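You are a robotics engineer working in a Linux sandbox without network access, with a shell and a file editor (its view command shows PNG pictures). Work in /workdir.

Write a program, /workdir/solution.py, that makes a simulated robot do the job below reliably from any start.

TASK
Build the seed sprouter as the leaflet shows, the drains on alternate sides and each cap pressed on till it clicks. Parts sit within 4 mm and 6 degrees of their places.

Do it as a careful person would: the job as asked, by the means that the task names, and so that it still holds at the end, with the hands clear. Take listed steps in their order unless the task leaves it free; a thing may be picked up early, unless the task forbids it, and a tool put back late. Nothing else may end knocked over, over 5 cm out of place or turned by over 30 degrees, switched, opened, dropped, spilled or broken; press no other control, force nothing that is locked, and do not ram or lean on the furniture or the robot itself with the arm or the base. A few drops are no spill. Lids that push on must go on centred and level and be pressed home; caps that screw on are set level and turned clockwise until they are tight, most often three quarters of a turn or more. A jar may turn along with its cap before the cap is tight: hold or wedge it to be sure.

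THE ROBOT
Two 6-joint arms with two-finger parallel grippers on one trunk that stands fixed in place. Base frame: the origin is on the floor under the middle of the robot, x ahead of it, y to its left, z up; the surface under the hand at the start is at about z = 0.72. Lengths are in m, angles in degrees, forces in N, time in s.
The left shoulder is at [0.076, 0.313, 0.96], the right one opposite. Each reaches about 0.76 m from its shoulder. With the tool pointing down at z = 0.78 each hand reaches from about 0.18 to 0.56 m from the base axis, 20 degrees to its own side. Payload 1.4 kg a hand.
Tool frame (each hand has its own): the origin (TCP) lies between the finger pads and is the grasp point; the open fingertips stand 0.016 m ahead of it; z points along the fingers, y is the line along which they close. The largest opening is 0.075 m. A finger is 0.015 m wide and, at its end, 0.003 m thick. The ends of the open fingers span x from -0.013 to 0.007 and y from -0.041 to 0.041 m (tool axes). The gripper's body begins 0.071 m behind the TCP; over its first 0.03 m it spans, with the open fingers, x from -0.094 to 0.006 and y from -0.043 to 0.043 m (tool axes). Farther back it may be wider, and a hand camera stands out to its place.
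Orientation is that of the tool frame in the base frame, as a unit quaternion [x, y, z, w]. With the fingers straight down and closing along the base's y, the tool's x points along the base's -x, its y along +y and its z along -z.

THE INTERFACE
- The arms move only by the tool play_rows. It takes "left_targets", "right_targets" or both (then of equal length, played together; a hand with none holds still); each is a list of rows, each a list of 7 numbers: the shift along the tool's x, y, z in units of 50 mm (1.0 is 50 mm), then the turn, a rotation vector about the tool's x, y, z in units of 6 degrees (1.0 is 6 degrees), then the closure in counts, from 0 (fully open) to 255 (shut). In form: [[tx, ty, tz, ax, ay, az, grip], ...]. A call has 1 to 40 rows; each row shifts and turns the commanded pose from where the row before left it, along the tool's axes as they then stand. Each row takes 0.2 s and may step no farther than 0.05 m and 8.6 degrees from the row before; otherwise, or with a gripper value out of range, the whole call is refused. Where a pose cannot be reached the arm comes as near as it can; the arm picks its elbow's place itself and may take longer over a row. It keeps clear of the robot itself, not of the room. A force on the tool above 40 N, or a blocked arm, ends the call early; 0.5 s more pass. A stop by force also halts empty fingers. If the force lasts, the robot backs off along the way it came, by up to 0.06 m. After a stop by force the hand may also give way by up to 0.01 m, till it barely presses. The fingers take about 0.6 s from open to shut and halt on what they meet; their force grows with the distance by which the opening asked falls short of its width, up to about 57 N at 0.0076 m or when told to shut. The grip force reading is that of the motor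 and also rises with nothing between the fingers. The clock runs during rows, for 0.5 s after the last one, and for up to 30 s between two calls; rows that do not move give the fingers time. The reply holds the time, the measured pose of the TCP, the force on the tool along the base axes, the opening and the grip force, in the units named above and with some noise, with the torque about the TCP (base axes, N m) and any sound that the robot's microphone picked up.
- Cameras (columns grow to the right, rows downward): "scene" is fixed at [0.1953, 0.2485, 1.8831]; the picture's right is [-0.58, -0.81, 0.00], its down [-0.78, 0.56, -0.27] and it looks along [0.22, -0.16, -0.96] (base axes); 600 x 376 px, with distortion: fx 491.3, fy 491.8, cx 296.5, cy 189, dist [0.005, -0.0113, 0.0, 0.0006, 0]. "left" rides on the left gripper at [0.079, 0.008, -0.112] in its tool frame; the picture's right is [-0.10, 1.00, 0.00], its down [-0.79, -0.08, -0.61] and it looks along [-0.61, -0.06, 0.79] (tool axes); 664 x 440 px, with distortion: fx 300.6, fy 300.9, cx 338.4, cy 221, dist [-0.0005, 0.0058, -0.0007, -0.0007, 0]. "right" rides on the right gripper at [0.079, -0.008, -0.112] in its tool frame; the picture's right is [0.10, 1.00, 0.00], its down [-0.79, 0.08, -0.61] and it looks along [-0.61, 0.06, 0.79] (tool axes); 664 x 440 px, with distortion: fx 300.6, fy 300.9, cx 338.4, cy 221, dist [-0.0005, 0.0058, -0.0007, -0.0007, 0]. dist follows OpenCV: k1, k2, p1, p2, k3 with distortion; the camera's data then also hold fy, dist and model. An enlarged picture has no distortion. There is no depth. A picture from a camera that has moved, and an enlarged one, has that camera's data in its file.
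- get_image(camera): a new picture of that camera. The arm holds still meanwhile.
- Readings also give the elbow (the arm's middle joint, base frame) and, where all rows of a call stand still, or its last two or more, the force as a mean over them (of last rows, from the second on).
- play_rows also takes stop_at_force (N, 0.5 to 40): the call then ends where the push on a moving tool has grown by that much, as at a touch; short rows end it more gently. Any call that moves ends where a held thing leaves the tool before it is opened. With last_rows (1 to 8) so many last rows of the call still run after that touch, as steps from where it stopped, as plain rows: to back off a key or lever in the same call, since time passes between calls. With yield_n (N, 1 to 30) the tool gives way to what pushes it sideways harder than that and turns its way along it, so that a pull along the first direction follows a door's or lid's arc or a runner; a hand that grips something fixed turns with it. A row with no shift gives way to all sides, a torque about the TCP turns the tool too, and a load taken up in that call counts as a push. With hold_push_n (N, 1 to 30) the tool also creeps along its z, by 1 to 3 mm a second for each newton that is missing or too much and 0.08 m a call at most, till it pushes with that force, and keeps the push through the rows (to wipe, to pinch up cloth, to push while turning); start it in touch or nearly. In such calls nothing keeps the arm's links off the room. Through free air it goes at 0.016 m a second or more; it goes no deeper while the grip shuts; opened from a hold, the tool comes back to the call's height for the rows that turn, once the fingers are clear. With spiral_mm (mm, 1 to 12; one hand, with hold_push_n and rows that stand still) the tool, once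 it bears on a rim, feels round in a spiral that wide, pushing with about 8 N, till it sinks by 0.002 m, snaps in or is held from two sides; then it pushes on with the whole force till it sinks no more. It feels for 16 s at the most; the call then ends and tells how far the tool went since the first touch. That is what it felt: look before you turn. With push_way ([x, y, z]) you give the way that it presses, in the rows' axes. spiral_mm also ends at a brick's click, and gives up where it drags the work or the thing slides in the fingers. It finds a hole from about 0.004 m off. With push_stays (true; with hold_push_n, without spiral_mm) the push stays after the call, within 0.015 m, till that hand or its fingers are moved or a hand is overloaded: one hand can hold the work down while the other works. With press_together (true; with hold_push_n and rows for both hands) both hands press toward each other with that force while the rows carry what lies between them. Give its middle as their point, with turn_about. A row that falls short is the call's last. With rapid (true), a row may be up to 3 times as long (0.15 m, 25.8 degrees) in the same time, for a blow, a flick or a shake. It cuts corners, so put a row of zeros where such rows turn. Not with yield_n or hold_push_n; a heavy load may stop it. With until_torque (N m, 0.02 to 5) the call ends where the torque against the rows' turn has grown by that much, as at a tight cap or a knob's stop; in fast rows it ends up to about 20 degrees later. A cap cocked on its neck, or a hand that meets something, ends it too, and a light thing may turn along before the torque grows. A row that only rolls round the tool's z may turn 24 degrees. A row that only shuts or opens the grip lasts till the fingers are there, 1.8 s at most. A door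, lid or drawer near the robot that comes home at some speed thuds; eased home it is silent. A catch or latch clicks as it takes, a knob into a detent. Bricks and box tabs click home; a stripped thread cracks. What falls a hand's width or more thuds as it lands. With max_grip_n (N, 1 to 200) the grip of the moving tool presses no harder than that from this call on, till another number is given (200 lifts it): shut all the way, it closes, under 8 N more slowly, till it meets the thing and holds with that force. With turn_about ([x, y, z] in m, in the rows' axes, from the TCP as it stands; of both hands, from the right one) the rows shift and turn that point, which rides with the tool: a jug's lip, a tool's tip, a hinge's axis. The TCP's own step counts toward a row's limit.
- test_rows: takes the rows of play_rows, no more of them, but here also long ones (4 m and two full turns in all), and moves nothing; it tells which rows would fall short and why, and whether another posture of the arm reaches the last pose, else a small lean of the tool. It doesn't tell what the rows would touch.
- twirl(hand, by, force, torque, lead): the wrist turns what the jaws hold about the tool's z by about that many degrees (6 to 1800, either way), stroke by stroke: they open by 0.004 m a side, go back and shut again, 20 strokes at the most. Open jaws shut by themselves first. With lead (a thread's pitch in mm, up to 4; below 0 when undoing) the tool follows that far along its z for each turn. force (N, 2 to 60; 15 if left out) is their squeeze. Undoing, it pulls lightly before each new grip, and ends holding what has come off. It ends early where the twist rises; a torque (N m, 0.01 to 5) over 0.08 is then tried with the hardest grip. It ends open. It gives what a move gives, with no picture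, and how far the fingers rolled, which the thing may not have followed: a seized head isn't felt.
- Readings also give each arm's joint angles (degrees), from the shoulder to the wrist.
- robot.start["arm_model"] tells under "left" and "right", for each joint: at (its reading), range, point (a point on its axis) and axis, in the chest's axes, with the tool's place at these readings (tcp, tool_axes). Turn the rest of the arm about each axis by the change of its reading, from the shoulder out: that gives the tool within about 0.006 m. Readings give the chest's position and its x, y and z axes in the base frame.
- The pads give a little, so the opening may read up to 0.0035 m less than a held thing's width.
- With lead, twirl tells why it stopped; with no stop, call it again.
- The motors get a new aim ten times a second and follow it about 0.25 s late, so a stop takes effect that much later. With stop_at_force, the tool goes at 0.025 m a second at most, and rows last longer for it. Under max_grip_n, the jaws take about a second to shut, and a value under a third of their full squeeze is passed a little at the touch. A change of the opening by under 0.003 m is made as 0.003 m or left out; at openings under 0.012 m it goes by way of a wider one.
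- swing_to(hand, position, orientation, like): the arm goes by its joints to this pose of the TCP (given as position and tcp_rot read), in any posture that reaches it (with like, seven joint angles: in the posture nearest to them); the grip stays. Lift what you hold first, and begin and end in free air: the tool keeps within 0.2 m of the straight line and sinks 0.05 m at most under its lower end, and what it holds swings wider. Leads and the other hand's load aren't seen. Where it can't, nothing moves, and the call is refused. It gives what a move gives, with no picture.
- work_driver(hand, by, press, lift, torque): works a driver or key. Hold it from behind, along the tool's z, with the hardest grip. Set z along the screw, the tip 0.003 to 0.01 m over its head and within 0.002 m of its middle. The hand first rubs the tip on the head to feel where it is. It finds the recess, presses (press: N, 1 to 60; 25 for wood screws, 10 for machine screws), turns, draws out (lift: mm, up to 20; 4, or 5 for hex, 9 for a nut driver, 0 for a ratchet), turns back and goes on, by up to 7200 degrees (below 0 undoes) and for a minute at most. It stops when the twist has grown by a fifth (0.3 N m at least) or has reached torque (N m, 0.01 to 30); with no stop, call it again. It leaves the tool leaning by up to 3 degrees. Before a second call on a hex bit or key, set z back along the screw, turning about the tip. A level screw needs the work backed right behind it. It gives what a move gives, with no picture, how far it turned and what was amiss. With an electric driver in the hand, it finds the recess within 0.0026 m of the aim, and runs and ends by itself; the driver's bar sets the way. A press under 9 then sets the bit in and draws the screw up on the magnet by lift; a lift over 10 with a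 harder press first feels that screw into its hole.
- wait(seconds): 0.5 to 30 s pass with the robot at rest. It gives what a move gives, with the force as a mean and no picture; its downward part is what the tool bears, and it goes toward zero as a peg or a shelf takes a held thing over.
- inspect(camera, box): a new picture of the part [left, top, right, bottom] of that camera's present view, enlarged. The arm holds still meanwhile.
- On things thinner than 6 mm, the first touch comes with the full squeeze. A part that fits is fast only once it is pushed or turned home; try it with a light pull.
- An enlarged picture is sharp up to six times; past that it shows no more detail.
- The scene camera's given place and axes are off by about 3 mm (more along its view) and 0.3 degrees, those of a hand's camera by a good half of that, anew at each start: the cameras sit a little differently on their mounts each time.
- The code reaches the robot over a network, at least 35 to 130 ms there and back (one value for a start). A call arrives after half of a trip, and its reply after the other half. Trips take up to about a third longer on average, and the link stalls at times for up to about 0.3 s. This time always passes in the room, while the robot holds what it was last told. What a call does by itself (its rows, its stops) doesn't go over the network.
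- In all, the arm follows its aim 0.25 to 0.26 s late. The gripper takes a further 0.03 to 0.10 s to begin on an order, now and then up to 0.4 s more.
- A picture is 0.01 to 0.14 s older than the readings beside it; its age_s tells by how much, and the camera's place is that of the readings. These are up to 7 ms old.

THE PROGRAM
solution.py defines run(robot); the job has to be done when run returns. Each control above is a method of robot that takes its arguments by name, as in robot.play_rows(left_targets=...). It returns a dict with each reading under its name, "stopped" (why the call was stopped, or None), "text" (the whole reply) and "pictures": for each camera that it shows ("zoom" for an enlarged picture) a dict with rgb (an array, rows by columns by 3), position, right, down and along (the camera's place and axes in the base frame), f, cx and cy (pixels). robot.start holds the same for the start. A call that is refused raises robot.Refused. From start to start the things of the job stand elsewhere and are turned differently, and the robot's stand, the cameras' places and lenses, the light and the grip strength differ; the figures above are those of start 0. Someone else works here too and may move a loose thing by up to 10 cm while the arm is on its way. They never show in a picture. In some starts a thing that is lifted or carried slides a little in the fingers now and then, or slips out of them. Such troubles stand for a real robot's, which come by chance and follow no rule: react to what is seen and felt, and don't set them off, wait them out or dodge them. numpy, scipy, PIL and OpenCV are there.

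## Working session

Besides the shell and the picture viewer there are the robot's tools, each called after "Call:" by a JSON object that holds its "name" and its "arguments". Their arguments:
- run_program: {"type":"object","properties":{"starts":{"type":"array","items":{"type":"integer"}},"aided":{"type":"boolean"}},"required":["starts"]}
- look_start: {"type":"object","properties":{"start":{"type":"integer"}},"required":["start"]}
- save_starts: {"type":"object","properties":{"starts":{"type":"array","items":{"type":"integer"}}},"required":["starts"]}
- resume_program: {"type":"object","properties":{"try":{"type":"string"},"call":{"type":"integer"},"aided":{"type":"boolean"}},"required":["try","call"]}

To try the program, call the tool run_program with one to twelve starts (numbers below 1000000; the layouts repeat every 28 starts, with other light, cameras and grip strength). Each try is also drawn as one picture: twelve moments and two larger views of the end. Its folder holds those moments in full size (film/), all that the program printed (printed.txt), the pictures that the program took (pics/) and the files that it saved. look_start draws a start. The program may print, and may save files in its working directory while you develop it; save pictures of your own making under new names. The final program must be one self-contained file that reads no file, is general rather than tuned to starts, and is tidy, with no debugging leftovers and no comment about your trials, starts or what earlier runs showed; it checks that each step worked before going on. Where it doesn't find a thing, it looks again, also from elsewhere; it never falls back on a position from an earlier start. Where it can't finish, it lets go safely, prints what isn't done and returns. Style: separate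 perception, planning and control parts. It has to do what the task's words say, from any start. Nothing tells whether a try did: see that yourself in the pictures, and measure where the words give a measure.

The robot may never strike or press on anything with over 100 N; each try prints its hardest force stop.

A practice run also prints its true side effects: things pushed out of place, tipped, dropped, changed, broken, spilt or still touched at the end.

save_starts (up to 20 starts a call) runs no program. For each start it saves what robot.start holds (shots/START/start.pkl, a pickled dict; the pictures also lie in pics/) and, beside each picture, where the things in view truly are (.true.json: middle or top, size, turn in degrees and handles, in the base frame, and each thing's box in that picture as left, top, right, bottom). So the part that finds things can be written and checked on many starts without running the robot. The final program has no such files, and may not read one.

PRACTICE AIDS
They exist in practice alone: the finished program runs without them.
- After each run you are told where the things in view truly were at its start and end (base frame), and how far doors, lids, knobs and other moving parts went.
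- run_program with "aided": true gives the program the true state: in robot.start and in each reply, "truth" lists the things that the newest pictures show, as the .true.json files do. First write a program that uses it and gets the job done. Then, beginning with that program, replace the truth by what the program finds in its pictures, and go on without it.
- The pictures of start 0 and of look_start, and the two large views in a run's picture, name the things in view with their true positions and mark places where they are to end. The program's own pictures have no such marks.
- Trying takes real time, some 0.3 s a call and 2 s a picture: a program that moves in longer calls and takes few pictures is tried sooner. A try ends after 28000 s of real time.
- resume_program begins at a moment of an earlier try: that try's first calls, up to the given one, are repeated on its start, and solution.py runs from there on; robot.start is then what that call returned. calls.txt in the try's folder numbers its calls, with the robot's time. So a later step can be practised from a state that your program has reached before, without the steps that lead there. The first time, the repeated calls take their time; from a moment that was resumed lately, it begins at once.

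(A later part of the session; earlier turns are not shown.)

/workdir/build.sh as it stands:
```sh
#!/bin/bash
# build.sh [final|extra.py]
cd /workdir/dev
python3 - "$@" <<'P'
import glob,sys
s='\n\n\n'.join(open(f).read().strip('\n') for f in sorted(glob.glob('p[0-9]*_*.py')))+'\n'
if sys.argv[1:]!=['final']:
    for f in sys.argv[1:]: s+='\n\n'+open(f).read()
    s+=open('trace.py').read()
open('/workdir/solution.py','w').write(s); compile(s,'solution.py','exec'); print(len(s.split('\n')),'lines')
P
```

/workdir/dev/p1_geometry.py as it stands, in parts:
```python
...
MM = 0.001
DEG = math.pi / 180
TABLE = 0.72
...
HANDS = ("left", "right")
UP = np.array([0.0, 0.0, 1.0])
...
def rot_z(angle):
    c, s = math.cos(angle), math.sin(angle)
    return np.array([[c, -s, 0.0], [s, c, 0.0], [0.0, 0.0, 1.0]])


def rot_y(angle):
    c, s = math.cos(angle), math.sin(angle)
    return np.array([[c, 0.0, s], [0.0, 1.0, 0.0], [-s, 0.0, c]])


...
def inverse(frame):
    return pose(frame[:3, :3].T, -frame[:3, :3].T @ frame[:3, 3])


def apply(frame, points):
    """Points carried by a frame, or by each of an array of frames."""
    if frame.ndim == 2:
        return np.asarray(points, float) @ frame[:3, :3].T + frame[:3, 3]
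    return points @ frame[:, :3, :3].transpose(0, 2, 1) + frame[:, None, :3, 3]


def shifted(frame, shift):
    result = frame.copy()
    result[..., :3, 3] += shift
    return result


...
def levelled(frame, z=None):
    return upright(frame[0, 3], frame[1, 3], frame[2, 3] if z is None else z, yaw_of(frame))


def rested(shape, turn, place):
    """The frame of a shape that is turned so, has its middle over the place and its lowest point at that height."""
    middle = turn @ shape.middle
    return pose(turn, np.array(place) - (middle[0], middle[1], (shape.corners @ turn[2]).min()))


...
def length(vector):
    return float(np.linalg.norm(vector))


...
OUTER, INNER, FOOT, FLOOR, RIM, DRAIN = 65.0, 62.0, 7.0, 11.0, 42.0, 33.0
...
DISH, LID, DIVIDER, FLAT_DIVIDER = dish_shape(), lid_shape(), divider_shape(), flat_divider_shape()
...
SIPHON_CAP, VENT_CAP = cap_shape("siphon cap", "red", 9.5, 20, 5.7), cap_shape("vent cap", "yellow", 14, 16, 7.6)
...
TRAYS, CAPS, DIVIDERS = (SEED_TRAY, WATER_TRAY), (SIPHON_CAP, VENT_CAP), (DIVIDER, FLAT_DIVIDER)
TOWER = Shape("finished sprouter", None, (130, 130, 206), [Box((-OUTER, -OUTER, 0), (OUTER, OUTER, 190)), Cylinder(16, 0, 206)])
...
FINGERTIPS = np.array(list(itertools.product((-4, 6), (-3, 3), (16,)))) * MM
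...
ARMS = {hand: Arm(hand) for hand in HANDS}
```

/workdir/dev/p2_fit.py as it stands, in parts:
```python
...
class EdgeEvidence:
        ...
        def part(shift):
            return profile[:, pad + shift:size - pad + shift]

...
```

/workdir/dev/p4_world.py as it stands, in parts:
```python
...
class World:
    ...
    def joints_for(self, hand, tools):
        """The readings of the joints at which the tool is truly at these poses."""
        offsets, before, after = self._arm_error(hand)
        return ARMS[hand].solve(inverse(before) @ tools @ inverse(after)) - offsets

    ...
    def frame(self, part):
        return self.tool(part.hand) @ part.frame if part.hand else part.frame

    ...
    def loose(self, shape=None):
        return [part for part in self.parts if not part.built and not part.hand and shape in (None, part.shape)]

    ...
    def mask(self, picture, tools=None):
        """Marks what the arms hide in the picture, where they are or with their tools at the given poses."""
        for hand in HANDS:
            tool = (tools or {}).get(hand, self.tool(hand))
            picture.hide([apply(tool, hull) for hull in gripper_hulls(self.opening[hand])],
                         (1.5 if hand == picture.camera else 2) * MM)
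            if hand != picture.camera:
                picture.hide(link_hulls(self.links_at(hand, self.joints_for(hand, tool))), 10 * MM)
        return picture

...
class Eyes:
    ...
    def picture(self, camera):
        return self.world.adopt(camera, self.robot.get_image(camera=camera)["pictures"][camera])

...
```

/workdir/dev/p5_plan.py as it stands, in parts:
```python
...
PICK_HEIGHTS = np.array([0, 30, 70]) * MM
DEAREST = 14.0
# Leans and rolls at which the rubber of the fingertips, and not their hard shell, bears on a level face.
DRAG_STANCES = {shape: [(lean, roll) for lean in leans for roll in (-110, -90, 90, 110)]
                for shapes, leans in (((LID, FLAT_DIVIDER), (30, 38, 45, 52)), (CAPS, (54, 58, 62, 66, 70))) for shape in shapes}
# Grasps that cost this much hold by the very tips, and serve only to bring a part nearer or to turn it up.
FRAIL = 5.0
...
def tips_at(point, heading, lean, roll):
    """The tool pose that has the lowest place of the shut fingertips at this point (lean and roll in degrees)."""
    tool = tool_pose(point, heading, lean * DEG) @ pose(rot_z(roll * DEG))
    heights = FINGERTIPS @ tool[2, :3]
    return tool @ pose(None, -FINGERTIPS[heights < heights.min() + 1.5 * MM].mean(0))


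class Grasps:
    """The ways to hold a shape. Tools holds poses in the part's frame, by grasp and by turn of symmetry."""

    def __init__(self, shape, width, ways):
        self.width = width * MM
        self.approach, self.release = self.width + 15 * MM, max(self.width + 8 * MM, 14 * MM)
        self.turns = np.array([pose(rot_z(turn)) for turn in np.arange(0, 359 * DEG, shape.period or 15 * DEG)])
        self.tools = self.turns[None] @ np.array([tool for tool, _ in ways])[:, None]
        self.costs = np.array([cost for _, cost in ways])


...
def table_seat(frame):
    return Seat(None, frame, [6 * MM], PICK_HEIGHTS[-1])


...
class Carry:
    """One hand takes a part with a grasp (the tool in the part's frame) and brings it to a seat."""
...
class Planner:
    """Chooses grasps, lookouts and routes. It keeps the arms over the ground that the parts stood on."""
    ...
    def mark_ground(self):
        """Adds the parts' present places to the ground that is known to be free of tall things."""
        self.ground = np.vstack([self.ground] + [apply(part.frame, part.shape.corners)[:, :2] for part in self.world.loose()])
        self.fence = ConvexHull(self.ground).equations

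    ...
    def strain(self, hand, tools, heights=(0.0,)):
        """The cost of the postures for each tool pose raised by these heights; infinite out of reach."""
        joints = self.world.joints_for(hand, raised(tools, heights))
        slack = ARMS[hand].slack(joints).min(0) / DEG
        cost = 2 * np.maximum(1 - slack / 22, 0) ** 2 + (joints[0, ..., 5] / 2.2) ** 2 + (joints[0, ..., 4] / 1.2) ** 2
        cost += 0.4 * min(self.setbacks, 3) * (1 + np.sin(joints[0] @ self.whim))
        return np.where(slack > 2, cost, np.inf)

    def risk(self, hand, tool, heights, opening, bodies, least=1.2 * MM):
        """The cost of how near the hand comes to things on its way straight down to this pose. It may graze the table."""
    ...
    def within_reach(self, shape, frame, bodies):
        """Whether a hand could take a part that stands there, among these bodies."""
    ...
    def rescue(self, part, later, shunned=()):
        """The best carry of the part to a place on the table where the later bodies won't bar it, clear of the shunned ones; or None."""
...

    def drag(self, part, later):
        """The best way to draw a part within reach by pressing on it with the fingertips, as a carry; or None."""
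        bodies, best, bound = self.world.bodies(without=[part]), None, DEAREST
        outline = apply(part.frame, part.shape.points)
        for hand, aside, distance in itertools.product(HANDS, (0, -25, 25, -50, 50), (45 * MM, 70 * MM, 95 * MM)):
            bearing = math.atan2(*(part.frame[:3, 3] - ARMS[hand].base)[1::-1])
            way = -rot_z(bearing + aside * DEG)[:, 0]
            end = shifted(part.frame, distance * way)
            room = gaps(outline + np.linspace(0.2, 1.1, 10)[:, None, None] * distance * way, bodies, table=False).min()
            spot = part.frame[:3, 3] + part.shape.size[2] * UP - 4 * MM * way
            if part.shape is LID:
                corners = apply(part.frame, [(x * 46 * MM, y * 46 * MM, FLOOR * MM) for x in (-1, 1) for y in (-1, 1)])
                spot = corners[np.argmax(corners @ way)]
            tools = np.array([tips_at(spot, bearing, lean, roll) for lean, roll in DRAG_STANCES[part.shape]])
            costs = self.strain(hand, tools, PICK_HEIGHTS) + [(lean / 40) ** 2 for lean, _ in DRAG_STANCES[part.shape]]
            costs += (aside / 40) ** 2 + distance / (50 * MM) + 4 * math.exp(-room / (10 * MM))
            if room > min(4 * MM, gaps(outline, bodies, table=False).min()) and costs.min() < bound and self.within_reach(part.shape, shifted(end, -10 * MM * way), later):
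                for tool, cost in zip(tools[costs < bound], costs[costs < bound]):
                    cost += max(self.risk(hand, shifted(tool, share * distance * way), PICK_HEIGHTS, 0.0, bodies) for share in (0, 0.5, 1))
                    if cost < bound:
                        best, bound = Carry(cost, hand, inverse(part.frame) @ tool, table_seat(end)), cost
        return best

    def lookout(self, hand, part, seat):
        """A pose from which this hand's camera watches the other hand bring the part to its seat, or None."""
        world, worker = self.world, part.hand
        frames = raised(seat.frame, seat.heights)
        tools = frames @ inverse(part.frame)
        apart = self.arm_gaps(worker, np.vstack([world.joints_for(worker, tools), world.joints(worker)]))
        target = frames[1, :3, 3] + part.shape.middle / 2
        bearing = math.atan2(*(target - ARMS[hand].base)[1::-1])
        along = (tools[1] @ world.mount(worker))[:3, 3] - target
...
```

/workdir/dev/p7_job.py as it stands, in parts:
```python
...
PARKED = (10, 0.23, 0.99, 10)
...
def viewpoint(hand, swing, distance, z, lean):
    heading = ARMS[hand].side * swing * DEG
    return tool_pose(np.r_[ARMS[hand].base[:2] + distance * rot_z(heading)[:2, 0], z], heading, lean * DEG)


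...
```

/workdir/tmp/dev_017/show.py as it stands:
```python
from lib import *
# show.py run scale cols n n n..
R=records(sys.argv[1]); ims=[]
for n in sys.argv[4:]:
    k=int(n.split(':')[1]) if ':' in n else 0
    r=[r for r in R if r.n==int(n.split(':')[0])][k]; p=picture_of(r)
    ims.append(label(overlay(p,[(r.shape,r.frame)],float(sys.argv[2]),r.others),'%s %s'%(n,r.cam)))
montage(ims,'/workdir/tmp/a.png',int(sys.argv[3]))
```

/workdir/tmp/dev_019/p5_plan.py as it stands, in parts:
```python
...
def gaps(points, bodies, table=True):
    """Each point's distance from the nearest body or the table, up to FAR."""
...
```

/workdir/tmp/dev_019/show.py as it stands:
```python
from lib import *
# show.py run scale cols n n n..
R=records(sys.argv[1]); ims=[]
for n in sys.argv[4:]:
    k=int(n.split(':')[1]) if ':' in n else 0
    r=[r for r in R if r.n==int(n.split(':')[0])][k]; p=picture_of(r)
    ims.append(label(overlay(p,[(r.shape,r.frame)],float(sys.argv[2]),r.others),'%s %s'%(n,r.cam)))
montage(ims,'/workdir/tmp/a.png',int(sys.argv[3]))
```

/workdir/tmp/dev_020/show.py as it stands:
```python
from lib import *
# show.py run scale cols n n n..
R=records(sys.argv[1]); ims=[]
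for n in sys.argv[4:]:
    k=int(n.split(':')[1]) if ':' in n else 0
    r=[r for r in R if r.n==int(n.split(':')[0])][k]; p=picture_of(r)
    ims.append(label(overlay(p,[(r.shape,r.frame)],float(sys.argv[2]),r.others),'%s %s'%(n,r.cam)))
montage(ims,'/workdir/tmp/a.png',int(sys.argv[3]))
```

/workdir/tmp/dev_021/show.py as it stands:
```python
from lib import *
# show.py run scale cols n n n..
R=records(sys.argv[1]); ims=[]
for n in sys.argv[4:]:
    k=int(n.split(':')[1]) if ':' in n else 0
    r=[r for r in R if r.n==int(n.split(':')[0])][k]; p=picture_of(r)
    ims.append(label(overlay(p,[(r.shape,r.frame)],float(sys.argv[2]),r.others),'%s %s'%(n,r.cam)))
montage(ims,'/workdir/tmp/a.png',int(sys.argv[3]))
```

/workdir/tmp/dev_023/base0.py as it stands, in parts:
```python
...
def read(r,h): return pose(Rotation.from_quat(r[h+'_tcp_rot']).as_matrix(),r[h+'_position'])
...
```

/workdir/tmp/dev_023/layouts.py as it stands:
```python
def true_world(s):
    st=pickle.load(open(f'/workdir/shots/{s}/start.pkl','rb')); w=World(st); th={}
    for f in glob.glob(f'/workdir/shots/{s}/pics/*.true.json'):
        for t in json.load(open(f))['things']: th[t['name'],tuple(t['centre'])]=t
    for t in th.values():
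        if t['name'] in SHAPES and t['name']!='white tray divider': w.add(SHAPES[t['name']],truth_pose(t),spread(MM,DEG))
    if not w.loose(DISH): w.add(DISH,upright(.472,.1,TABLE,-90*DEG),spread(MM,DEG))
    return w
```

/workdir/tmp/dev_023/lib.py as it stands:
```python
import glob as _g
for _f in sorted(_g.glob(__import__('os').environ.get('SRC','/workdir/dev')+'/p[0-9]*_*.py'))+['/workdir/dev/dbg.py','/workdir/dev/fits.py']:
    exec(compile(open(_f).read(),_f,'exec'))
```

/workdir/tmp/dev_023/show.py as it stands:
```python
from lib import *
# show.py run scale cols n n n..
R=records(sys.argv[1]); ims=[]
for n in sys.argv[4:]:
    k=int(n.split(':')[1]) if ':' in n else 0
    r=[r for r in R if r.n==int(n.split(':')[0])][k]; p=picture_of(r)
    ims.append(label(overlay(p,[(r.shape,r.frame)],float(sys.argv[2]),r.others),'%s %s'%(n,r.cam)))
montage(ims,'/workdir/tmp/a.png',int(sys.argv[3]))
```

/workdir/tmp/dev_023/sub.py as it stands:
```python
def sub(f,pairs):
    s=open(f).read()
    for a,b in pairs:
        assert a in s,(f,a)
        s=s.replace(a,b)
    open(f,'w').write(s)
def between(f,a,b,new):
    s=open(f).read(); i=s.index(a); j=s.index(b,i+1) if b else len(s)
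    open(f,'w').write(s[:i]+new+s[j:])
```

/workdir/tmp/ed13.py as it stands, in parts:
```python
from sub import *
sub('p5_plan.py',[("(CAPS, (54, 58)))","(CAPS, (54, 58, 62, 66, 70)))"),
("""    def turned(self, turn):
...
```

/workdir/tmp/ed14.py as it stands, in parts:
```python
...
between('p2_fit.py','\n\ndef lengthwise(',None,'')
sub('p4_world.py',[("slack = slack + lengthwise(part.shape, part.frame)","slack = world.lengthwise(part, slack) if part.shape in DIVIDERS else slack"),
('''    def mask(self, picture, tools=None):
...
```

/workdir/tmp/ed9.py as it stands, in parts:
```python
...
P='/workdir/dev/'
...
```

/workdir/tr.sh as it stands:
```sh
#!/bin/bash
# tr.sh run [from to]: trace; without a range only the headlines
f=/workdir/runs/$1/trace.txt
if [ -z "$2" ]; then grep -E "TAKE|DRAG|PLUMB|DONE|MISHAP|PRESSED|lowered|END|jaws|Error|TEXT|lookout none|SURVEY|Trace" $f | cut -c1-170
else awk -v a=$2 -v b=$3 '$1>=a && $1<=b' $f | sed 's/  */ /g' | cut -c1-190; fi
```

Call:
{"name": "run_program", "arguments": {"starts": [24,15,8], "aided": true}}

```text
start 24: the program ran to its end; ended at 182 s after 180 calls; force stops 0; side effects: none; picture: runs/028_start24/film.png
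truly, at the start (base frame, m): green seed tray middle [0.544, 0.267, 0.741], turned -74.0 degrees; white tray divider middle [0.457, -0.2, 0.739], turned -99.0 degrees; green seed tray middle [0.338, 0.403, 0.741], turned -125.0 degrees; white tray divider middle [0.451, -0.24, 0.739], turned -99.0 degrees; green seed tray middle [0.317, 0.647, 0.741], turned 0.0 degrees; white tray divider middle [0.445, -0.279, 0.739], turned -99.0 degrees; blue water tray middle [0.452, -0.065, 0.741], turned 85.0 degrees; sprouter lid middle [0.683, -0.166, 0.74], turned -130.0 degrees; red siphon cap middle [0.714, 0.6, 0.73], turned 91.0 degrees; red siphon cap middle [0.584, 0.444, 0.73], turned -30.0 degrees; red siphon cap middle [0.651, 0.243, 0.73], turned -88.0 degrees; red siphon cap middle [0.296, 0.158, 0.73], turned 8.0 degrees; yellow vent cap middle [0.508, 0.533, 0.728], turned -116.0 degrees; froth sieve middle [0.447, -0.4, 0.734], turned -90.0 degrees; juicer lid middle [0.472, -0.532, 0.768], turned 90.0 degrees; feed hopper middle [0.567, -0.4, 0.741], turned -90.0 degrees
truly, at the end (base frame, m): green seed tray middle [0.544, 0.267, 0.741], turned -74.0 degrees; white tray divider middle [0.457, -0.2, 0.739], turned -99.0 degrees; green seed tray middle [0.338, 0.403, 0.741], turned -125.0 degrees; white tray divider middle [0.451, -0.24, 0.739], turned -99.0 degrees; green seed tray middle [0.317, 0.647, 0.741], turned 0.0 degrees; white tray divider middle [0.445, -0.279, 0.739], turned -99.0 degrees; blue water tray middle [0.452, -0.065, 0.741], turned 85.0 degrees; sprouter lid middle [0.683, -0.166, 0.74], turned -130.0 degrees; red siphon cap middle [0.581, 0.524, 0.729], turned 143.0 degrees; red siphon cap middle [0.483, 0.466, 0.73], turned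 -28.0 degrees; red siphon cap middle [0.651, 0.243, 0.73], turned -88.0 degrees; red siphon cap middle [0.296, 0.158, 0.73], turned 8.0 degrees; yellow vent cap middle [0.508, 0.532, 0.728], turned -119.0 degrees; froth sieve middle [0.447, -0.4, 0.734], turned -90.0 degrees; divider holder middle [0.451, -0.24, 0.728], turned -99.0 degrees; juicer lid middle [0.472, -0.532, 0.768], turned 90.0 degrees

start 15: the program ran to its end; ended at 145 s after 154 calls; force stops 0; side effects: none; picture: runs/028_start15/film.png
truly, at the start (base frame, m): green seed tray middle [0.436, 0.218, 0.741], turned -100.0 degrees; white tray divider middle [0.383, -0.278, 0.739], turned -60.0 degrees; green seed tray middle [0.472, 0.38, 0.741], turned -95.0 degrees; white tray divider middle [0.403, -0.313, 0.739], turned -60.0 degrees; green seed tray middle [0.492, 0.546, 0.741], turned -178.0 degrees; white tray divider middle [0.423, -0.348, 0.739], turned -60.0 degrees; blue water tray middle [0.364, -0.124, 0.741], turned 178.0 degrees; sprouter lid middle [0.677, -0.276, 0.74], turned -81.0 degrees; red siphon cap middle [0.663, 0.26, 0.73], turned 73.0 degrees; red siphon cap middle [0.654, 0.302, 0.73], turned 8.0 degrees; red siphon cap middle [0.69, 0.173, 0.73], turned 18.0 degrees; red siphon cap middle [0.73, 0.544, 0.73], turned 114.0 degrees; yellow vent cap middle [0.586, 0.315, 0.728], turned 17.0 degrees; white drip dish middle [0.472, 0.05, 0.743], turned -90.0 degrees; divider holder middle [0.403, -0.313, 0.728], turned -60.0 degrees
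truly, at the end (base frame, m): green seed tray middle [0.436, 0.218, 0.741], turned -100.0 degrees; white tray divider middle [0.383, -0.278, 0.739], turned -60.0 degrees; green seed tray middle [0.472, 0.38, 0.741], turned -95.0 degrees; white tray divider middle [0.403, -0.313, 0.739], turned -60.0 degrees; green seed tray middle [0.492, 0.546, 0.741], turned -178.0 degrees; white tray divider middle [0.423, -0.348, 0.739], turned -60.0 degrees; blue water tray middle [0.364, -0.124, 0.741], turned 178.0 degrees; sprouter lid middle [0.677, -0.276, 0.74], turned -81.0 degrees; red siphon cap middle [0.632, 0.244, 0.73], turned 72.0 degrees; red siphon cap middle [0.654, 0.302, 0.73], turned 8.0 degrees; red siphon cap middle [0.622, 0.184, 0.73], turned 17.0 degrees; yellow vent cap middle [0.586, 0.315, 0.728], turned 17.0 degrees; white drip dish middle [0.472, 0.05, 0.743], turned -90.0 degrees; sprouter leaflet middle [0.864, 0.042, 0.853], turned -90.0 degrees; divider holder middle [0.403, -0.313, 0.728], turned -60.0 degrees; froth sieve middle [0.447, -0.45, 0.734], turned -90.0 degrees

start 8: the program ran to its end; ended at 153 s after 178 calls; force stops 0; side effects: none; picture: runs/028_start8/film.png
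truly, at the start (base frame, m): green seed tray middle [0.432, 0.176, 0.741], turned -175.0 degrees; white tray divider middle [0.342, -0.242, 0.739], turned -111.0 degrees; green seed tray middle [0.408, 0.332, 0.741], turned -87.0 degrees; white tray divider middle [0.327, -0.279, 0.739], turned -111.0 degrees; green seed tray middle [0.341, 0.508, 0.741], turned 38.0 degrees; white tray divider middle [0.313, -0.316, 0.739], turned -111.0 degrees; blue water tray middle [0.494, -0.177, 0.741], turned 177.0 degrees; sprouter lid middle [0.613, -0.356, 0.74], turned 166.0 degrees; red siphon cap middle [0.542, 0.327, 0.73], turned -175.0 degrees; red siphon cap middle [0.758, 0.289, 0.73], turned -35.0 degrees; red siphon cap middle [0.599, 0.108, 0.73], turned 141.0 degrees; red siphon cap middle [0.598, 0.411, 0.73], turned -74.0 degrees; yellow vent cap middle [0.53, 0.377, 0.728], turned 44.0 degrees; white drip dish middle [0.422, 0.0, 0.743], turned -90.0 degrees; divider holder middle [0.327, -0.279, 0.728], turned -111.0 degrees
truly, at the end (base frame, m): green seed tray middle [0.432, 0.176, 0.741], turned -175.0 degrees; white tray divider middle [0.342, -0.242, 0.739], turned -111.0 degrees; green seed tray middle [0.408, 0.332, 0.741], turned -87.0 degrees; white tray divider middle [0.327, -0.279, 0.739], turned -111.0 degrees; green seed tray middle [0.341, 0.508, 0.741], turned 38.0 degrees; white tray divider middle [0.313, -0.316, 0.739], turned -111.0 degrees; blue water tray middle [0.494, -0.177, 0.741], turned 177.0 degrees; sprouter lid middle [0.613, -0.356, 0.74], turned 166.0 degrees; red siphon cap middle [0.542, 0.327, 0.73], turned -175.0 degrees; red siphon cap middle [0.673, 0.297, 0.73], turned -35.0 degrees; red siphon cap middle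 [0.599, 0.108, 0.73], turned 141.0 degrees; red siphon cap middle [0.598, 0.411, 0.73], turned -74.0 degrees; yellow vent cap middle [0.53, 0.377, 0.728], turned 44.0 degrees; divider holder middle [0.327, -0.279, 0.728], turned -111.0 degrees; froth sieve middle [0.397, -0.5, 0.734], turned -90.0 degrees; feed hopper middle [0.517, -0.5, 0.741], turned -90.0 degrees
```

```bash
cd /workdir && for s in 24 15 8; do echo == $s; grep "VARIANT\|MISHAP\|TEXT" runs/028_start$s/trace.txt | cut -c1-200; done
```

```text
== 24
  76   61.7 VARIANT (66, 90, 11) (716,600,-0.0 y0.0 t0.0) moved 34 tilt 0 J [20. 92. 22.  3. -4. 89.] siphon cap []
  89   80.8 VARIANT (62, 90, 11) (686,583,0.0 y0.0 t0.0) moved 30 tilt 0 J [ 29.  80.  45.  -3.   4. -87.] siphon cap []
  94   92.7    TEXT left hand out of reach, approached as far as the arm can: row 4 (row 4: joint 6 at its end (1 is at the shoulder); short by 0.009 m and 2.0 degrees)
  97   95.5    TEXT left hand out of reach, approached as far as the arm can: row 2 (row 2: joint 6 at its end (1 is at the shoulder); short by 0.006 m and 2.0 degrees)
 102  101.3    TEXT left hand out of reach, approached as far as the arm can: row 6 (row 6: joint 6 at its end (1 is at the shoulder); short by 0.007 m and 1.0 degrees)
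 105  103.8 VARIANT (58, 110, 4) (658,570,0.0 y-0.0 t0.0) moved 30 tilt 0 J [ 25.  70.  65.  -9.  13. 119.] siphon cap []
 119  125.1 VARIANT (58, 90, 11) (629,562,-0.0 y0.0 t0.0) moved 40 tilt 0 J [ 30.  67.  70. -12.   5. -87.] siphon cap []
 132  139.0 VARIANT (66, 100, 10) (596,544,-0.0 y0.0 t0.0) moved 14 tilt 88 J [  18.   66.   86.  -29.  -32. -116.] siphon cap []
 147  153.7 VARIANT (58, 90, 4) (586,444,0.0 y-0.0 t0.0) moved 37 tilt 0 J [ 22.  56.  99. -29.   6. -86.] siphon cap []
 162  167.0 VARIANT (62, 100, 9) (550,435,-0.0 y0.0 t0.0) moved 36 tilt 0 J [ 31.  60.  93. -23.  40. -74.] siphon cap []
 180  181.9 VARIANT (70, 90, 12) (513,443,0.0 y0.0 t0.0) moved 38 tilt 0 J [ 35.  62. 102. -43.  44. -69.] siphon cap []
== 15
  80   63.9 VARIANT (66, 90, 11) (730,544,-0.0 y-0.0 t0.0) moved 917 tilt 0 J [15. 89. 29. -1. -6. 90.] divider holder []
  93   79.5 VARIANT (62, 90, 11) (690,532,0.0 y0.0 t0.0) moved 42 tilt 0 J [ 11.  82.  40.   2. -23.  80.] siphon cap []
 107   93.9 VARIANT (58, 110, 4) (690,173,0.0 y-0.0 t0.0) moved 37 tilt 0 J [-16.  70.  67. -11.  -5. 109.] siphon cap []
 121  109.5 VARIANT (58, 90, 11) (656,509,-0.0 y-0.0 t0.0) moved 42 tilt 0 J [  7.  79.  40.  14. -36.  66.] siphon cap []
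 138  124.1 VARIANT (66, 100, 10) (663,259,-0.0 y0.0 t0.0) moved 34 tilt 0 J [-18.  75.  60. -10. -40.  80.] siphon cap []
 154  144.3 VARIANT (58, 90, 4) (653,179,0.0 y0.0 t0.0) moved 31 tilt 0 J [ -7.  63.  79. -17.   3. -86.] siphon cap []
 154  144.3 VARIANT none (62, 100, 9)
 154  144.3 VARIANT none (70, 90, 12)
== 8
  78   64.9 VARIANT (66, 90, 11) (765,287,0.0 y-0.0 t0.0) moved 45 tilt 0 J [-5. 84. 41. -8. -2. 84.] siphon cap []
  91   78.0 VARIANT (62, 90, 11) (720,293,0.0 y0.0 t0.0) moved 41 tilt 0 J [ -5.  73.  61. -14.  -2.  84.] siphon cap []
  95   80.5 MISHAP the vent cap has been moved
 109   93.5 MISHAP the vent cap has been moved
 123  106.3 MISHAP the vent cap has been moved
 137  119.1 MISHAP the vent cap has been moved
 154  133.1 MISHAP the vent cap has been moved
 168  146.0 MISHAP the vent cap has been moved
```

```bash
cd /workdir && ./tr.sh 028_start8 91 109 | grep -v "loosen\|play" | cut -c1-150 | head -30; cd dev; python3 show.py 028_start8 0.8 2 94 95 108 109 2>&1 | tail -3
```

```text
 91 78.0 fit l x5.4 siphon cap n86 m0.84 0.00 r0.00 s0.84 [0.6 -0.1 0.3|0.2 -0.1 0.0] sd [4.2 4.1 2.0|0.6 0.6 3.0]
 91 78.0 fit l x5.4 siphon cap n73 m0.82 0.16 r0.00 s0.60 [0.7 -0.3 -1.7|0.2 -0.1 -0.1] sd [4.3 4.2 2.2|0.6 0.6 10.4]
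 91 78.0 fit l x5.4 siphon cap n84 m0.41 0.32 r0.00 s0.38 [3.7 3.3 -1.0|0.0 0.1 -4.5] sd [4.3 4.2 2.2|0.6 0.6 10.4]
 91 78.0 fit l x5.4 siphon cap n92 m0.52 0.95 r0.00 s0.66 [1.6 -0.7 -0.7|0.3 -0.3 16.3] sd [4.3 4.2 2.2|0.6 0.6 10.4]
 91 78.0 fit l x5.4 siphon cap n73 m0.36 0.00 r0.00 s0.36 [3.9 -1.9 -0.2|0.2 -0.1 -7.2] sd [4.3 4.2 2.2|0.6 0.6 10.4]
 91 78.0 fit l x5.4 siphon cap n87 m0.32 0.00 r0.00 s0.32 [4.0 1.5 -0.4|-0.1 0.0 -4.8] sd [4.3 4.2 2.2|0.6 0.6 10.4]
 91 78.0 fit l x5.4 siphon cap n86 m0.63 0.00 r0.00 s0.63 [3.3 1.1 -2.0|0.0 0.0 15.4] sd [4.3 4.2 2.2|0.6 0.6 10.4]
 91 78.0 fit l x5.4 siphon cap n86 m0.69 0.00 r0.00 s0.69 [0.1 -1.3 -1.5|0.0 0.0 -6.6] sd [4.3 4.2 2.2|0.6 0.6 10.4]
 91 78.0 fit l x5.4 siphon cap n86 m0.33 0.00 r0.00 s0.33 [-1.7 -2.3 -0.1|0.0 -0.1 7.1] sd [4.3 4.2 2.2|0.6 0.6 10.4]
 91 78.0 fit l x5.4 siphon cap n86 m0.30 0.00 r0.00 s0.30 [2.3 -2.6 -2.9|-0.0 0.0 8.4] sd [4.3 4.2 2.2|0.6 0.6 10.4]
 91 78.0 fit l x5.4 siphon cap n92 m0.40 0.97 r0.00 s0.59 [2.5 -2.0 -2.6|-0.2 0.1 -3.5] sd [4.3 4.2 2.2|0.6 0.6 10.4]
 91 78.0 fit l x5.4 siphon cap n88 m0.38 0.38 r0.00 s0.38 [-2.6 -1.5 -0.2|-0.0 -0.0 -6.6] sd [4.3 4.2 2.2|0.6 0.6 10.4]
 91 78.0 fit l x5.4 siphon cap n81 m0.57 0.30 r0.00 s0.48 [-1.2 -1.7 -0.2|-0.2 -0.2 12.9] sd [4.3 4.2 2.2|0.6 0.6 10.4]
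 91 78.0 fit l x5.4 siphon cap n80 m0.69 0.41 r0.00 s0.60 [1.4 0.3 -0.1|0.1 0.1 -4.7] sd [4.3 4.2 2.2|0.6 0.6 10.4]
 91 78.0 ADD siphon cap (680,295,0.0 y0.0 t0.0) err [ 7 -2 0] true t0
 91 78.0 VARIANT (62, 90, 11) (720,293,0.0 y0.0 t0.0) moved 41 tilt 0 J [ -5. 73. 61. -14. -2. 84.] siphon cap []
 91 78.0 DRAG siphon cap (680,295,0.0 y0.0 t0.0) left lean 58 cost 0.9 to (640,295,0.0 y0.0 t0.0)
 93 80.5 fit l x6.0 siphon cap n86 m0.85 0.00 r0.00 s0.85 [-0.6 2.1 -0.4|0.3 -0.1 0.1] sd [2.1 2.0 2.0|0.6 0.6 0.8]
 93 80.5 fit l x6.0 siphon cap n86 m0.85 0.00 r0.00 s0.85 [-0.7 2.1 -0.2|0.2 -0.2 0.0] sd [4.7 4.7 2.0|0.6 0.6 0.8]
 94 80.5 fit s x6.2 siphon cap n87 m0.71 0.00 r0.00 s0.71 [0.1 -0.0 -0.2|-0.1 0.1 0.0] sd [0.7 0.5 1.2|0.3 0.3 0.4]
 94 80.5 fit s x6.2 siphon cap n87 m0.71 0.00 r0.00 s0.71 [0.1 -0.0 -0.2|-0.1 0.1 0.0] sd [4.3 4.3 1.3|0.3 0.3 0.4]
 95 80.5 fit s x6.2 vent cap n86 m0.37 0.00 r0.00 s0.37 [0.3 0.2 0.1|0.0 0.0 -0.0] sd [0.8 0.6 1.1|0.3 0.3 0.4]
 95 80.5 fit s x6.2 vent cap n86 m0.37 0.00 r0.00 s0.37 [0.3 0.2 -0.0|0.0 0.0 0.0] sd [4.3 4.3 1.2|0.3 0.3 0.4]
 95 80.5 FORGET vent cap (533,376,0.0 y-0.0 t0.0)
 95 80.5 MISHAP the vent cap has been moved
 97 80.5 fit r x3.1 divider holder n344 m0.93 0.80 r0.00 s0.89 [1.4 0.6 -0.8|0.4 -0.3 -0.1] sd [2.9 2.9 1.9|0.5 0.5 0.5]
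 98 80.5 fit r x4.9 water tray n176 m0.96 0.82 r0.87 s0.90 [0.3 -0.6 0.3|-0.0 0.1 -0.1] sd [1.2 1.2 1.1|0.3 0.4 0.4]
 100 80.5 fit s x5.1 seed tray n172 m0.90 0.81 r0.87 s0.87 [-0.0 0.0 -0.0|0.1 -0.1 -0.0] sd [0.5 0.5 1.0|0.3 0.3 0.3]
 101 80.5 fit s x5.3 drip dish n176 m0.98 0.73 r0.00 s0.90 [0.1 -0.1 -0.2|-0.1 -0.0 0.0] sd [0.5 0.4 1.0|0.3 0.3 0.3]
 105 88.0 fit l x6.0 vent cap n85 m0.87 0.00 r0.00 s0.87 [-0.3 -0.0 1.4|-0.0 -0.0 -0.0] sd [4.2 4.0 2.5|0.6 0.6 3.0]
```

View /workdir/tmp/a.png

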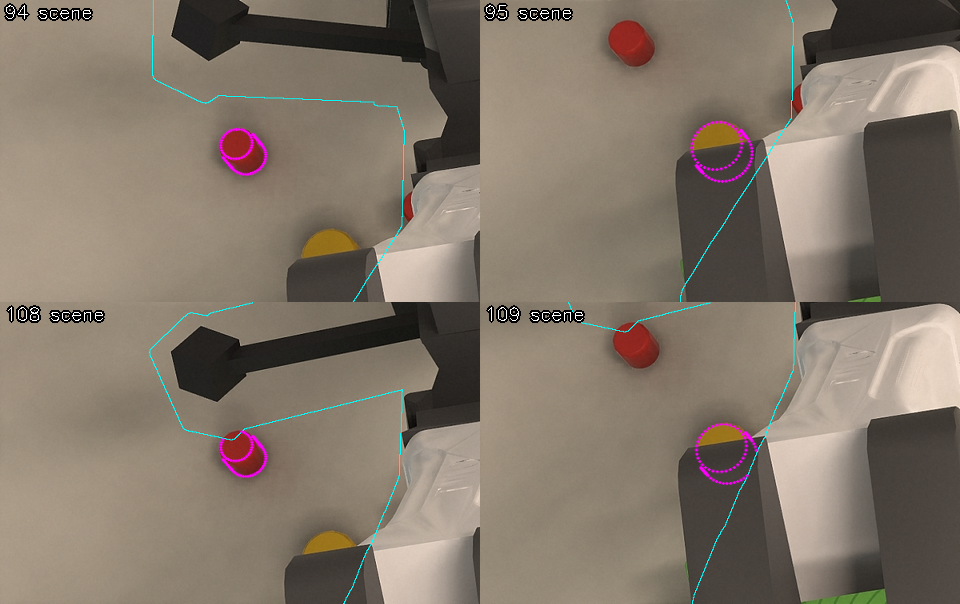

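```bash
cd /workdir/dev && cat > ../tmp/ed16.py <<'E'
from sub import *
sub('p4_world.py',[('self.joints_for(hand, tool))), 10 * MM)','self.joints_for(hand, tool))), (10 if picture.camera in HANDS else 32) * MM)')])
between('p5_plan.py','# Leans and rolls at which','# Grasps that cost',
'''# Leans and rolls at which the shut fingertips bear on a level face with their rubber, or hook over a cap's far edge.
DRAG_STANCES = {shape: list(itertools.product(leans, rolls)) for shapes, leans, rolls in (
    ((LID, FLAT_DIVIDER), (30, 38, 45, 52), (-110, -90, 90, 110)), (CAPS, (54, 58, 62, 66, 70), (-90, 90))) for shape in shapes}
''')
sub('p5_plan.py',[('''class Grasps:''','''def drag_spots(part, way):
    """Where the fingertips may bear on a part to draw it this way, the best place first."""
    middle, outline = apply(part.frame, part.shape.middle), apply(part.frame, part.shape.points)
    top = np.r_[middle[:2], outline[:, 2].max()]
    if part.shape in CAPS:
        return [top - MM * UP - (((middle - outline) @ way).max() + beyond * MM) * way for beyond in (1.5, -1.5, -4.5)]
    if part.shape is LID:
        corners = apply(part.frame, [(x * 46 * MM, y * 46 * MM, FLOOR * MM) for x in (-1, 1) for y in (-1, 1)])
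        return [corners[np.argmax(corners @ way)]]
    return [top - 4 * MM * way]


class Grasps:''')])
between('p5_plan.py','    def drag(self, part, later):','    def lookout(',
'''    def drag(self, part, later):
        """The best way to draw a part within reach by pressing on it with the fingertips, as a carry; or None."""
        bodies, best, bound = self.world.bodies(without=[part]), None, DEAREST
        outline = apply(part.frame, part.shape.points)
        for hand, aside, distance in itertools.product(HANDS, (0, -25, 25, -50, 50), (45 * MM, 70 * MM, 95 * MM)):
            bearing = math.atan2(*(part.frame[:3, 3] - ARMS[hand].base)[1::-1])
            way = -rot_z(bearing + aside * DEG)[:, 0]
            room = gaps(outline + np.linspace(0.2, 1.1, 10)[:, None, None] * distance * way, bodies, table=False).min()
            stances = list(itertools.product(enumerate(drag_spots(part, way)), DRAG_STANCES[part.shape]))
            tools = np.array([tips_at(spot, bearing, lean, roll) for (_, spot), (lean, roll) in stances])
            costs = self.strain(hand, tools, PICK_HEIGHTS) + [2.5 * rank + (lean / 40) ** 2 for (rank, _), (lean, _) in stances]
            costs += (aside / 40) ** 2 + distance / (50 * MM) + 4 * math.exp(-room / (10 * MM))
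            if room > min(4 * MM, gaps(outline, bodies, table=False).min()) and costs.min() < bound \\
                    and self.within_reach(part.shape, levelled(shifted(part.frame, (distance - 10 * MM) * way), TABLE), later):
                for tool, cost in zip(tools[costs < bound], costs[costs < bound]):
                    cost += max(self.risk(hand, shifted(tool, share * distance * way), PICK_HEIGHTS, 0.0, bodies) for share in (0, 0.5, 1))
                    if cost < bound:
                        best, bound = Carry(cost, hand, inverse(part.frame) @ tool, table_seat(shifted(part.frame, distance * way))), cost
        return best

''')
E
PYTHONPATH=. python3 ../tmp/ed16.py && cat > h1.py <<'E'
from lib import *
exec(open('layouts.py').read())
for s,j4 in ((24,-3.5),(15,-2),(8,-5),(5,0)):
  for dx in (0,3,6,9):
    w=true_world(s); P=Planner(w)
    w.error[w.arm_states['left'][:6]]=np.array([-0.2,0.9,-0.1,j4,-0.7,-0.3])*DEG
    w.error[w.arm_states['left'][6:9]]+=np.array([3.95,0,-0.64])*MM*j4
    for h in HANDS: w.read[h]=viewpoint(h,*PARKED); w.opening[h]=0
    far=lambda p:min(length((p.frame[:3,3]-ARMS[h].base)[:2]) for h in HANDS)
    p=max(w.loose(SIPHON_CAP if s!=5 else LID),key=far); p.frame[0,3]+=dx*MM; P.mark_ground()
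    later=[(TOWER,w.loose(DISH)[0].frame)]
    for lying in (None,0,90) if dx==0 and s==24 else (None,):
        if lying is not None: p.frame=rested(p.shape,rot_z((25+lying)*DEG)@rot_y(90*DEG),(.712,.594,TABLE))
        t=time.time(); c=P.drag(p,later); t=time.time()-t
        if c:
            tool=p.frame@c.grasp; tip=apply(tool,FINGERTIPS); tip=tip[tip[:,2]<tip[:,2].min()+1.5*MM].mean(0)
            print(s,dx,lying,'rescue',bool(P.rescue(p,later)),'lean %.0f cost %.1f'%(math.acos(-tool[2,2])/DEG,c.cost),np.round(w.joints_for(c.hand,tool)/DEG),'beyond %.1f'%(length((tip-apply(p.frame,p.shape.middle))[:2])/MM),'dist %.0f'%(length((c.seat.frame-p.frame)[:3,3])/MM),'%.1fs'%t)
        else: print(s,dx,lying,None)
E
python3 h1.py
```

```text
24 0 None rescue False lean 66 cost 5.9 [20. 91. 24.  2. -4. 89.] beyond 11.0 dist 45 0.2s
24 0 0 rescue False lean 66 cost 5.5 [19. 90. 27.  1. -4. 89.] beyond 11.6 dist 45 0.1s
24 0 90 rescue False lean 62 cost 5.3 [20. 90. 24.  8. -3. 89.] beyond 11.3 dist 45 0.1s
24 3 None rescue False lean 66 cost 7.3 [ 28.  92.  23.   3.   4. -88.] beyond 11.0 dist 70 0.2s
24 6 None rescue False lean 66 cost 8.1 [21. 92. 23.  3. -3. 89.] beyond 11.0 dist 70 0.2s
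24 9 None rescue False lean 70 cost 11.6 [ 28.  93.  23.  -3.   4. -88.] beyond 11.0 dist 95 0.2s
15 0 None rescue False lean 62 cost 4.4 [15. 86. 31.  3. -4. 88.] beyond 11.0 dist 45 0.2s
15 3 None rescue False lean 62 cost 4.7 [15. 87. 28.  5. -4. 88.] beyond 11.0 dist 45 0.2s
15 6 None rescue False lean 62 cost 5.0 [15. 89. 25.  6. -4. 88.] beyond 11.0 dist 45 0.2s
15 9 None rescue False lean 66 cost 5.4 [15. 90. 27. -1. -4. 89.] beyond 11.0 dist 45 0.2s
8 0 None rescue False lean 62 cost 4.3 [-5. 86. 33.  5. -3. 88.] beyond 11.0 dist 45 0.2s
8 3 None rescue False lean 62 cost 4.5 [-5. 87. 30.  6. -3. 88.] beyond 11.0 dist 45 0.2s
8 6 None rescue False lean 62 cost 4.8 [-5. 88. 27.  8. -3. 88.] beyond 11.0 dist 45 0.2s
8 9 None rescue False lean 66 cost 5.2 [-5. 89. 29.  1. -3. 88.] beyond 11.0 dist 45 0.2s
5 0 None rescue False lean 45 cost 2.7 [ 1. 75. 41. 19. -5. 85.] beyond 65.1 dist 45 0.1s
5 3 None rescue False lean 45 cost 2.8 [ 11.  75.  41.  19.   2. -88.] beyond 65.1 dist 45 0.1s
5 6 None rescue False lean 45 cost 2.8 [ 10.  76.  39.  20.   2. -88.] beyond 65.1 dist 45 0.1s
5 9 None rescue False lean 45 cost 3.4 [ 10.  77.  37.  21.   2. -88.] beyond 65.1 dist 70 0.1s
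```

```bash
cd /workdir; ./build.sh && python3 -c "import solution" && rm -f trace.txt
```

```text
2570 lines
```

Call:
{"name": "run_program", "arguments": {"starts": [80,71]}}

```text
start 80: the program ran to its end; ended at 800 s after 743 calls; force stops 0; side effects: none; picture: runs/029_start80/film.png
truly, at the start (base frame, m): green seed tray middle [0.544, 0.267, 0.741], turned -74.0 degrees; white tray divider middle [0.457, -0.2, 0.739], turned -99.0 degrees; green seed tray middle [0.338, 0.403, 0.741], turned -125.0 degrees; white tray divider middle [0.451, -0.24, 0.739], turned -99.0 degrees; green seed tray middle [0.317, 0.647, 0.741], turned 0.0 degrees; white tray divider middle [0.445, -0.279, 0.739], turned -99.0 degrees; blue water tray middle [0.452, -0.065, 0.741], turned 85.0 degrees; sprouter lid middle [0.683, -0.166, 0.74], turned -130.0 degrees; red siphon cap middle [0.714, 0.6, 0.73], turned 91.0 degrees; red siphon cap middle [0.584, 0.444, 0.73], turned -30.0 degrees; red siphon cap middle [0.651, 0.243, 0.73], turned -88.0 degrees; red siphon cap middle [0.296, 0.158, 0.73], turned 8.0 degrees; yellow vent cap middle [0.508, 0.533, 0.728], turned -116.0 degrees; froth sieve middle [0.447, -0.4, 0.734], turned -90.0 degrees; juicer lid middle [0.472, -0.532, 0.768], turned 90.0 degrees; feed hopper middle [0.567, -0.4, 0.741], turned -90.0 degrees
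truly, at the end (base frame, m): green seed tray middle [0.473, 0.099, 0.78], turned -90.0 degrees; green seed tray middle [0.474, 0.1, 0.815], turned 90.0 degrees; green seed tray middle [0.474, 0.1, 0.85], turned -90.0 degrees; blue water tray middle [0.474, 0.101, 0.885], turned 90.0 degrees; sprouter lid middle [0.474, 0.1, 0.919], turned -90.0 degrees; red siphon cap middle [0.474, 0.067, 0.85], turned -119.0 degrees; yellow vent cap middle [0.474, 0.1, 0.938], turned -177.0 degrees; froth sieve middle [0.447, -0.4, 0.734], turned -90.0 degrees; divider holder middle [0.451, -0.241, 0.728], turned -99.0 degrees; juicer lid middle [0.472, -0.532, 0.768], turned 90.0 degrees; feed hopper middle [0.567, -0.4, 0.741], turned -90.0 degrees; white drip dish middle [0.473, 0.1, 0.743], turned -90.0 degrees; grey pulp cup middle [0.452, -0.665, 0.767], turned -90.0 degrees
the siphon cap is not where it was
The sprouter is built.

start 71: the program ran to its end; ended at 840 s after 730 calls; force stops 0; side effects: none; picture: runs/029_start71/film.png
truly, at the start (base frame, m): green seed tray middle [0.436, 0.218, 0.741], turned -100.0 degrees; white tray divider middle [0.383, -0.278, 0.739], turned -60.0 degrees; green seed tray middle [0.472, 0.38, 0.741], turned -95.0 degrees; white tray divider middle [0.403, -0.313, 0.739], turned -60.0 degrees; green seed tray middle [0.492, 0.546, 0.741], turned -178.0 degrees; white tray divider middle [0.423, -0.347, 0.739], turned -60.0 degrees; blue water tray middle [0.365, -0.124, 0.741], turned 178.0 degrees; sprouter lid middle [0.677, -0.276, 0.74], turned -81.0 degrees; red siphon cap middle [0.663, 0.26, 0.73], turned 73.0 degrees; red siphon cap middle [0.654, 0.302, 0.73], turned 8.0 degrees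; red siphon cap middle [0.69, 0.173, 0.73], turned 18.0 degrees; red siphon cap middle [0.73, 0.544, 0.73], turned 114.0 degrees; yellow vent cap middle [0.586, 0.315, 0.728], turned 17.0 degrees; white drip dish middle [0.472, 0.05, 0.743], turned -90.0 degrees; divider holder middle [0.403, -0.313, 0.728], turned -60.0 degrees
truly, at the end (base frame, m): green seed tray middle [0.474, 0.05, 0.78], turned -89.0 degrees; green seed tray middle [0.475, 0.051, 0.85], turned -90.0 degrees; green seed tray middle [0.474, 0.05, 0.815], turned 90.0 degrees; white tray divider middle [0.474, 0.051, 0.851], turned -90.0 degrees; blue water tray middle [0.475, 0.051, 0.885], turned 90.0 degrees; sprouter lid middle [0.474, 0.051, 0.919], turned 1.0 degrees; red siphon cap middle [0.475, 0.018, 0.85], turned -42.0 degrees; yellow vent cap middle [0.474, 0.051, 0.938], turned -13.0 degrees; divider holder middle [0.403, -0.313, 0.728], turned -60.0 degrees; froth sieve middle [0.447, -0.45, 0.734], turned -90.0 degrees; juicer lid middle [0.472, -0.582, 0.768], turned 90.0 degrees; feed hopper middle [0.567, -0.45, 0.741], turned -90.0 degrees; white drip dish middle [0.473, 0.051, 0.743], turned -89.0 degrees
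The sprouter is built.
```

```bash
cd /workdir; rm -rf tmp/dev_029; cp -r dev tmp/dev_029; for s in 80 71; do grep -E "PLUMB|plumb|MISHAP|DRAG|END|TRACE|TEXT" runs/029_start$s/trace.txt | cut -c1-170; done
```

```text
  62   45.1 DRAG siphon cap (716,597,-0.0 y-0.0 t0.0) left lean 66 cost 6.3 to (671,597,-0.0 y-0.0 t0.0)
 153  149.4 DRAG siphon cap (681,596,0.0 y0.0 t0.0) left lean 54 cost 3.6 to (640,577,0.0 y0.0 t0.0)
 216  226.3    TEXT heard: snap
 217  227.4   plumb from [0. 0.]
 219  227.4   PLUMB [-0.1  0.2] base  dish 
 351  378.9    TEXT heard: snap
 352  380.4   plumb from [0.  0.3]
 354  380.4   PLUMB [0.1 0.9] base  dish 
 449  497.7 MISHAP the siphon cap is not where it was
 534  580.4    TEXT heard: snap
 535  582.3   plumb from [ 2.  -0.3]
 553  589.7   PLUMB [ 1.1 -0.7] base  dish 
 638  688.8    TEXT heard: snap
 639  690.9   plumb from [0.2 0.3]
 653  696.0   PLUMB [0.6 0.8] base  dish 
 729  786.0    TEXT heard: snap
 730  787.3   plumb from [1.8 2.8]
 738  789.9   PLUMB [0.7 0.5] base  dish 
 743  799.7 END stack seed(-0.4,0.2) seed(-0.0,0.9) seed(0.5,-0.1) wate(0.6,0.6) lid(0.6,0.5)
 743  799.7 END cpu 70
  65   50.7 DRAG siphon cap (731,542,-0.0 y-0.0 t0.0) left lean 62 cost 5.0 to (689,527,-0.0 y-0.0 t0.0)
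 223  240.0    TEXT heard: snap
 224  242.0   plumb from [ 0.8 -0.5]
 226  242.0   PLUMB [ 0.1 -0.1] base  dish 
 359  409.2    TEXT heard: snap
 360  410.9   plumb from [ 0.4 -0.6]
 378  419.6   PLUMB [ 1.4 -1.3] base  dish 
 515  591.4    TEXT heard: snap
 516  593.4   plumb from [ 1.3 -0.5]
 527  597.9   PLUMB [-0.2 -0.4] base  dish 
 612  707.1    TEXT heard: snap
 613  709.2   plumb from [-0.4 -0.2]
 624  713.6   PLUMB [0.9 0.2] base  dish 
 710  822.2    TEXT heard: snap
 711  823.6   plumb from [1.5 1.4]
 725  829.6   PLUMB [ 0.7 -0.2] base  dish 
 730  840.1 END stack seed(0.1,-0.2) seed(1.2,-0.6) seed(-0.3,-0.4) wate(0.9,0.1) lid(0.7,-0.2)
 730  840.1 END cpu 73
```

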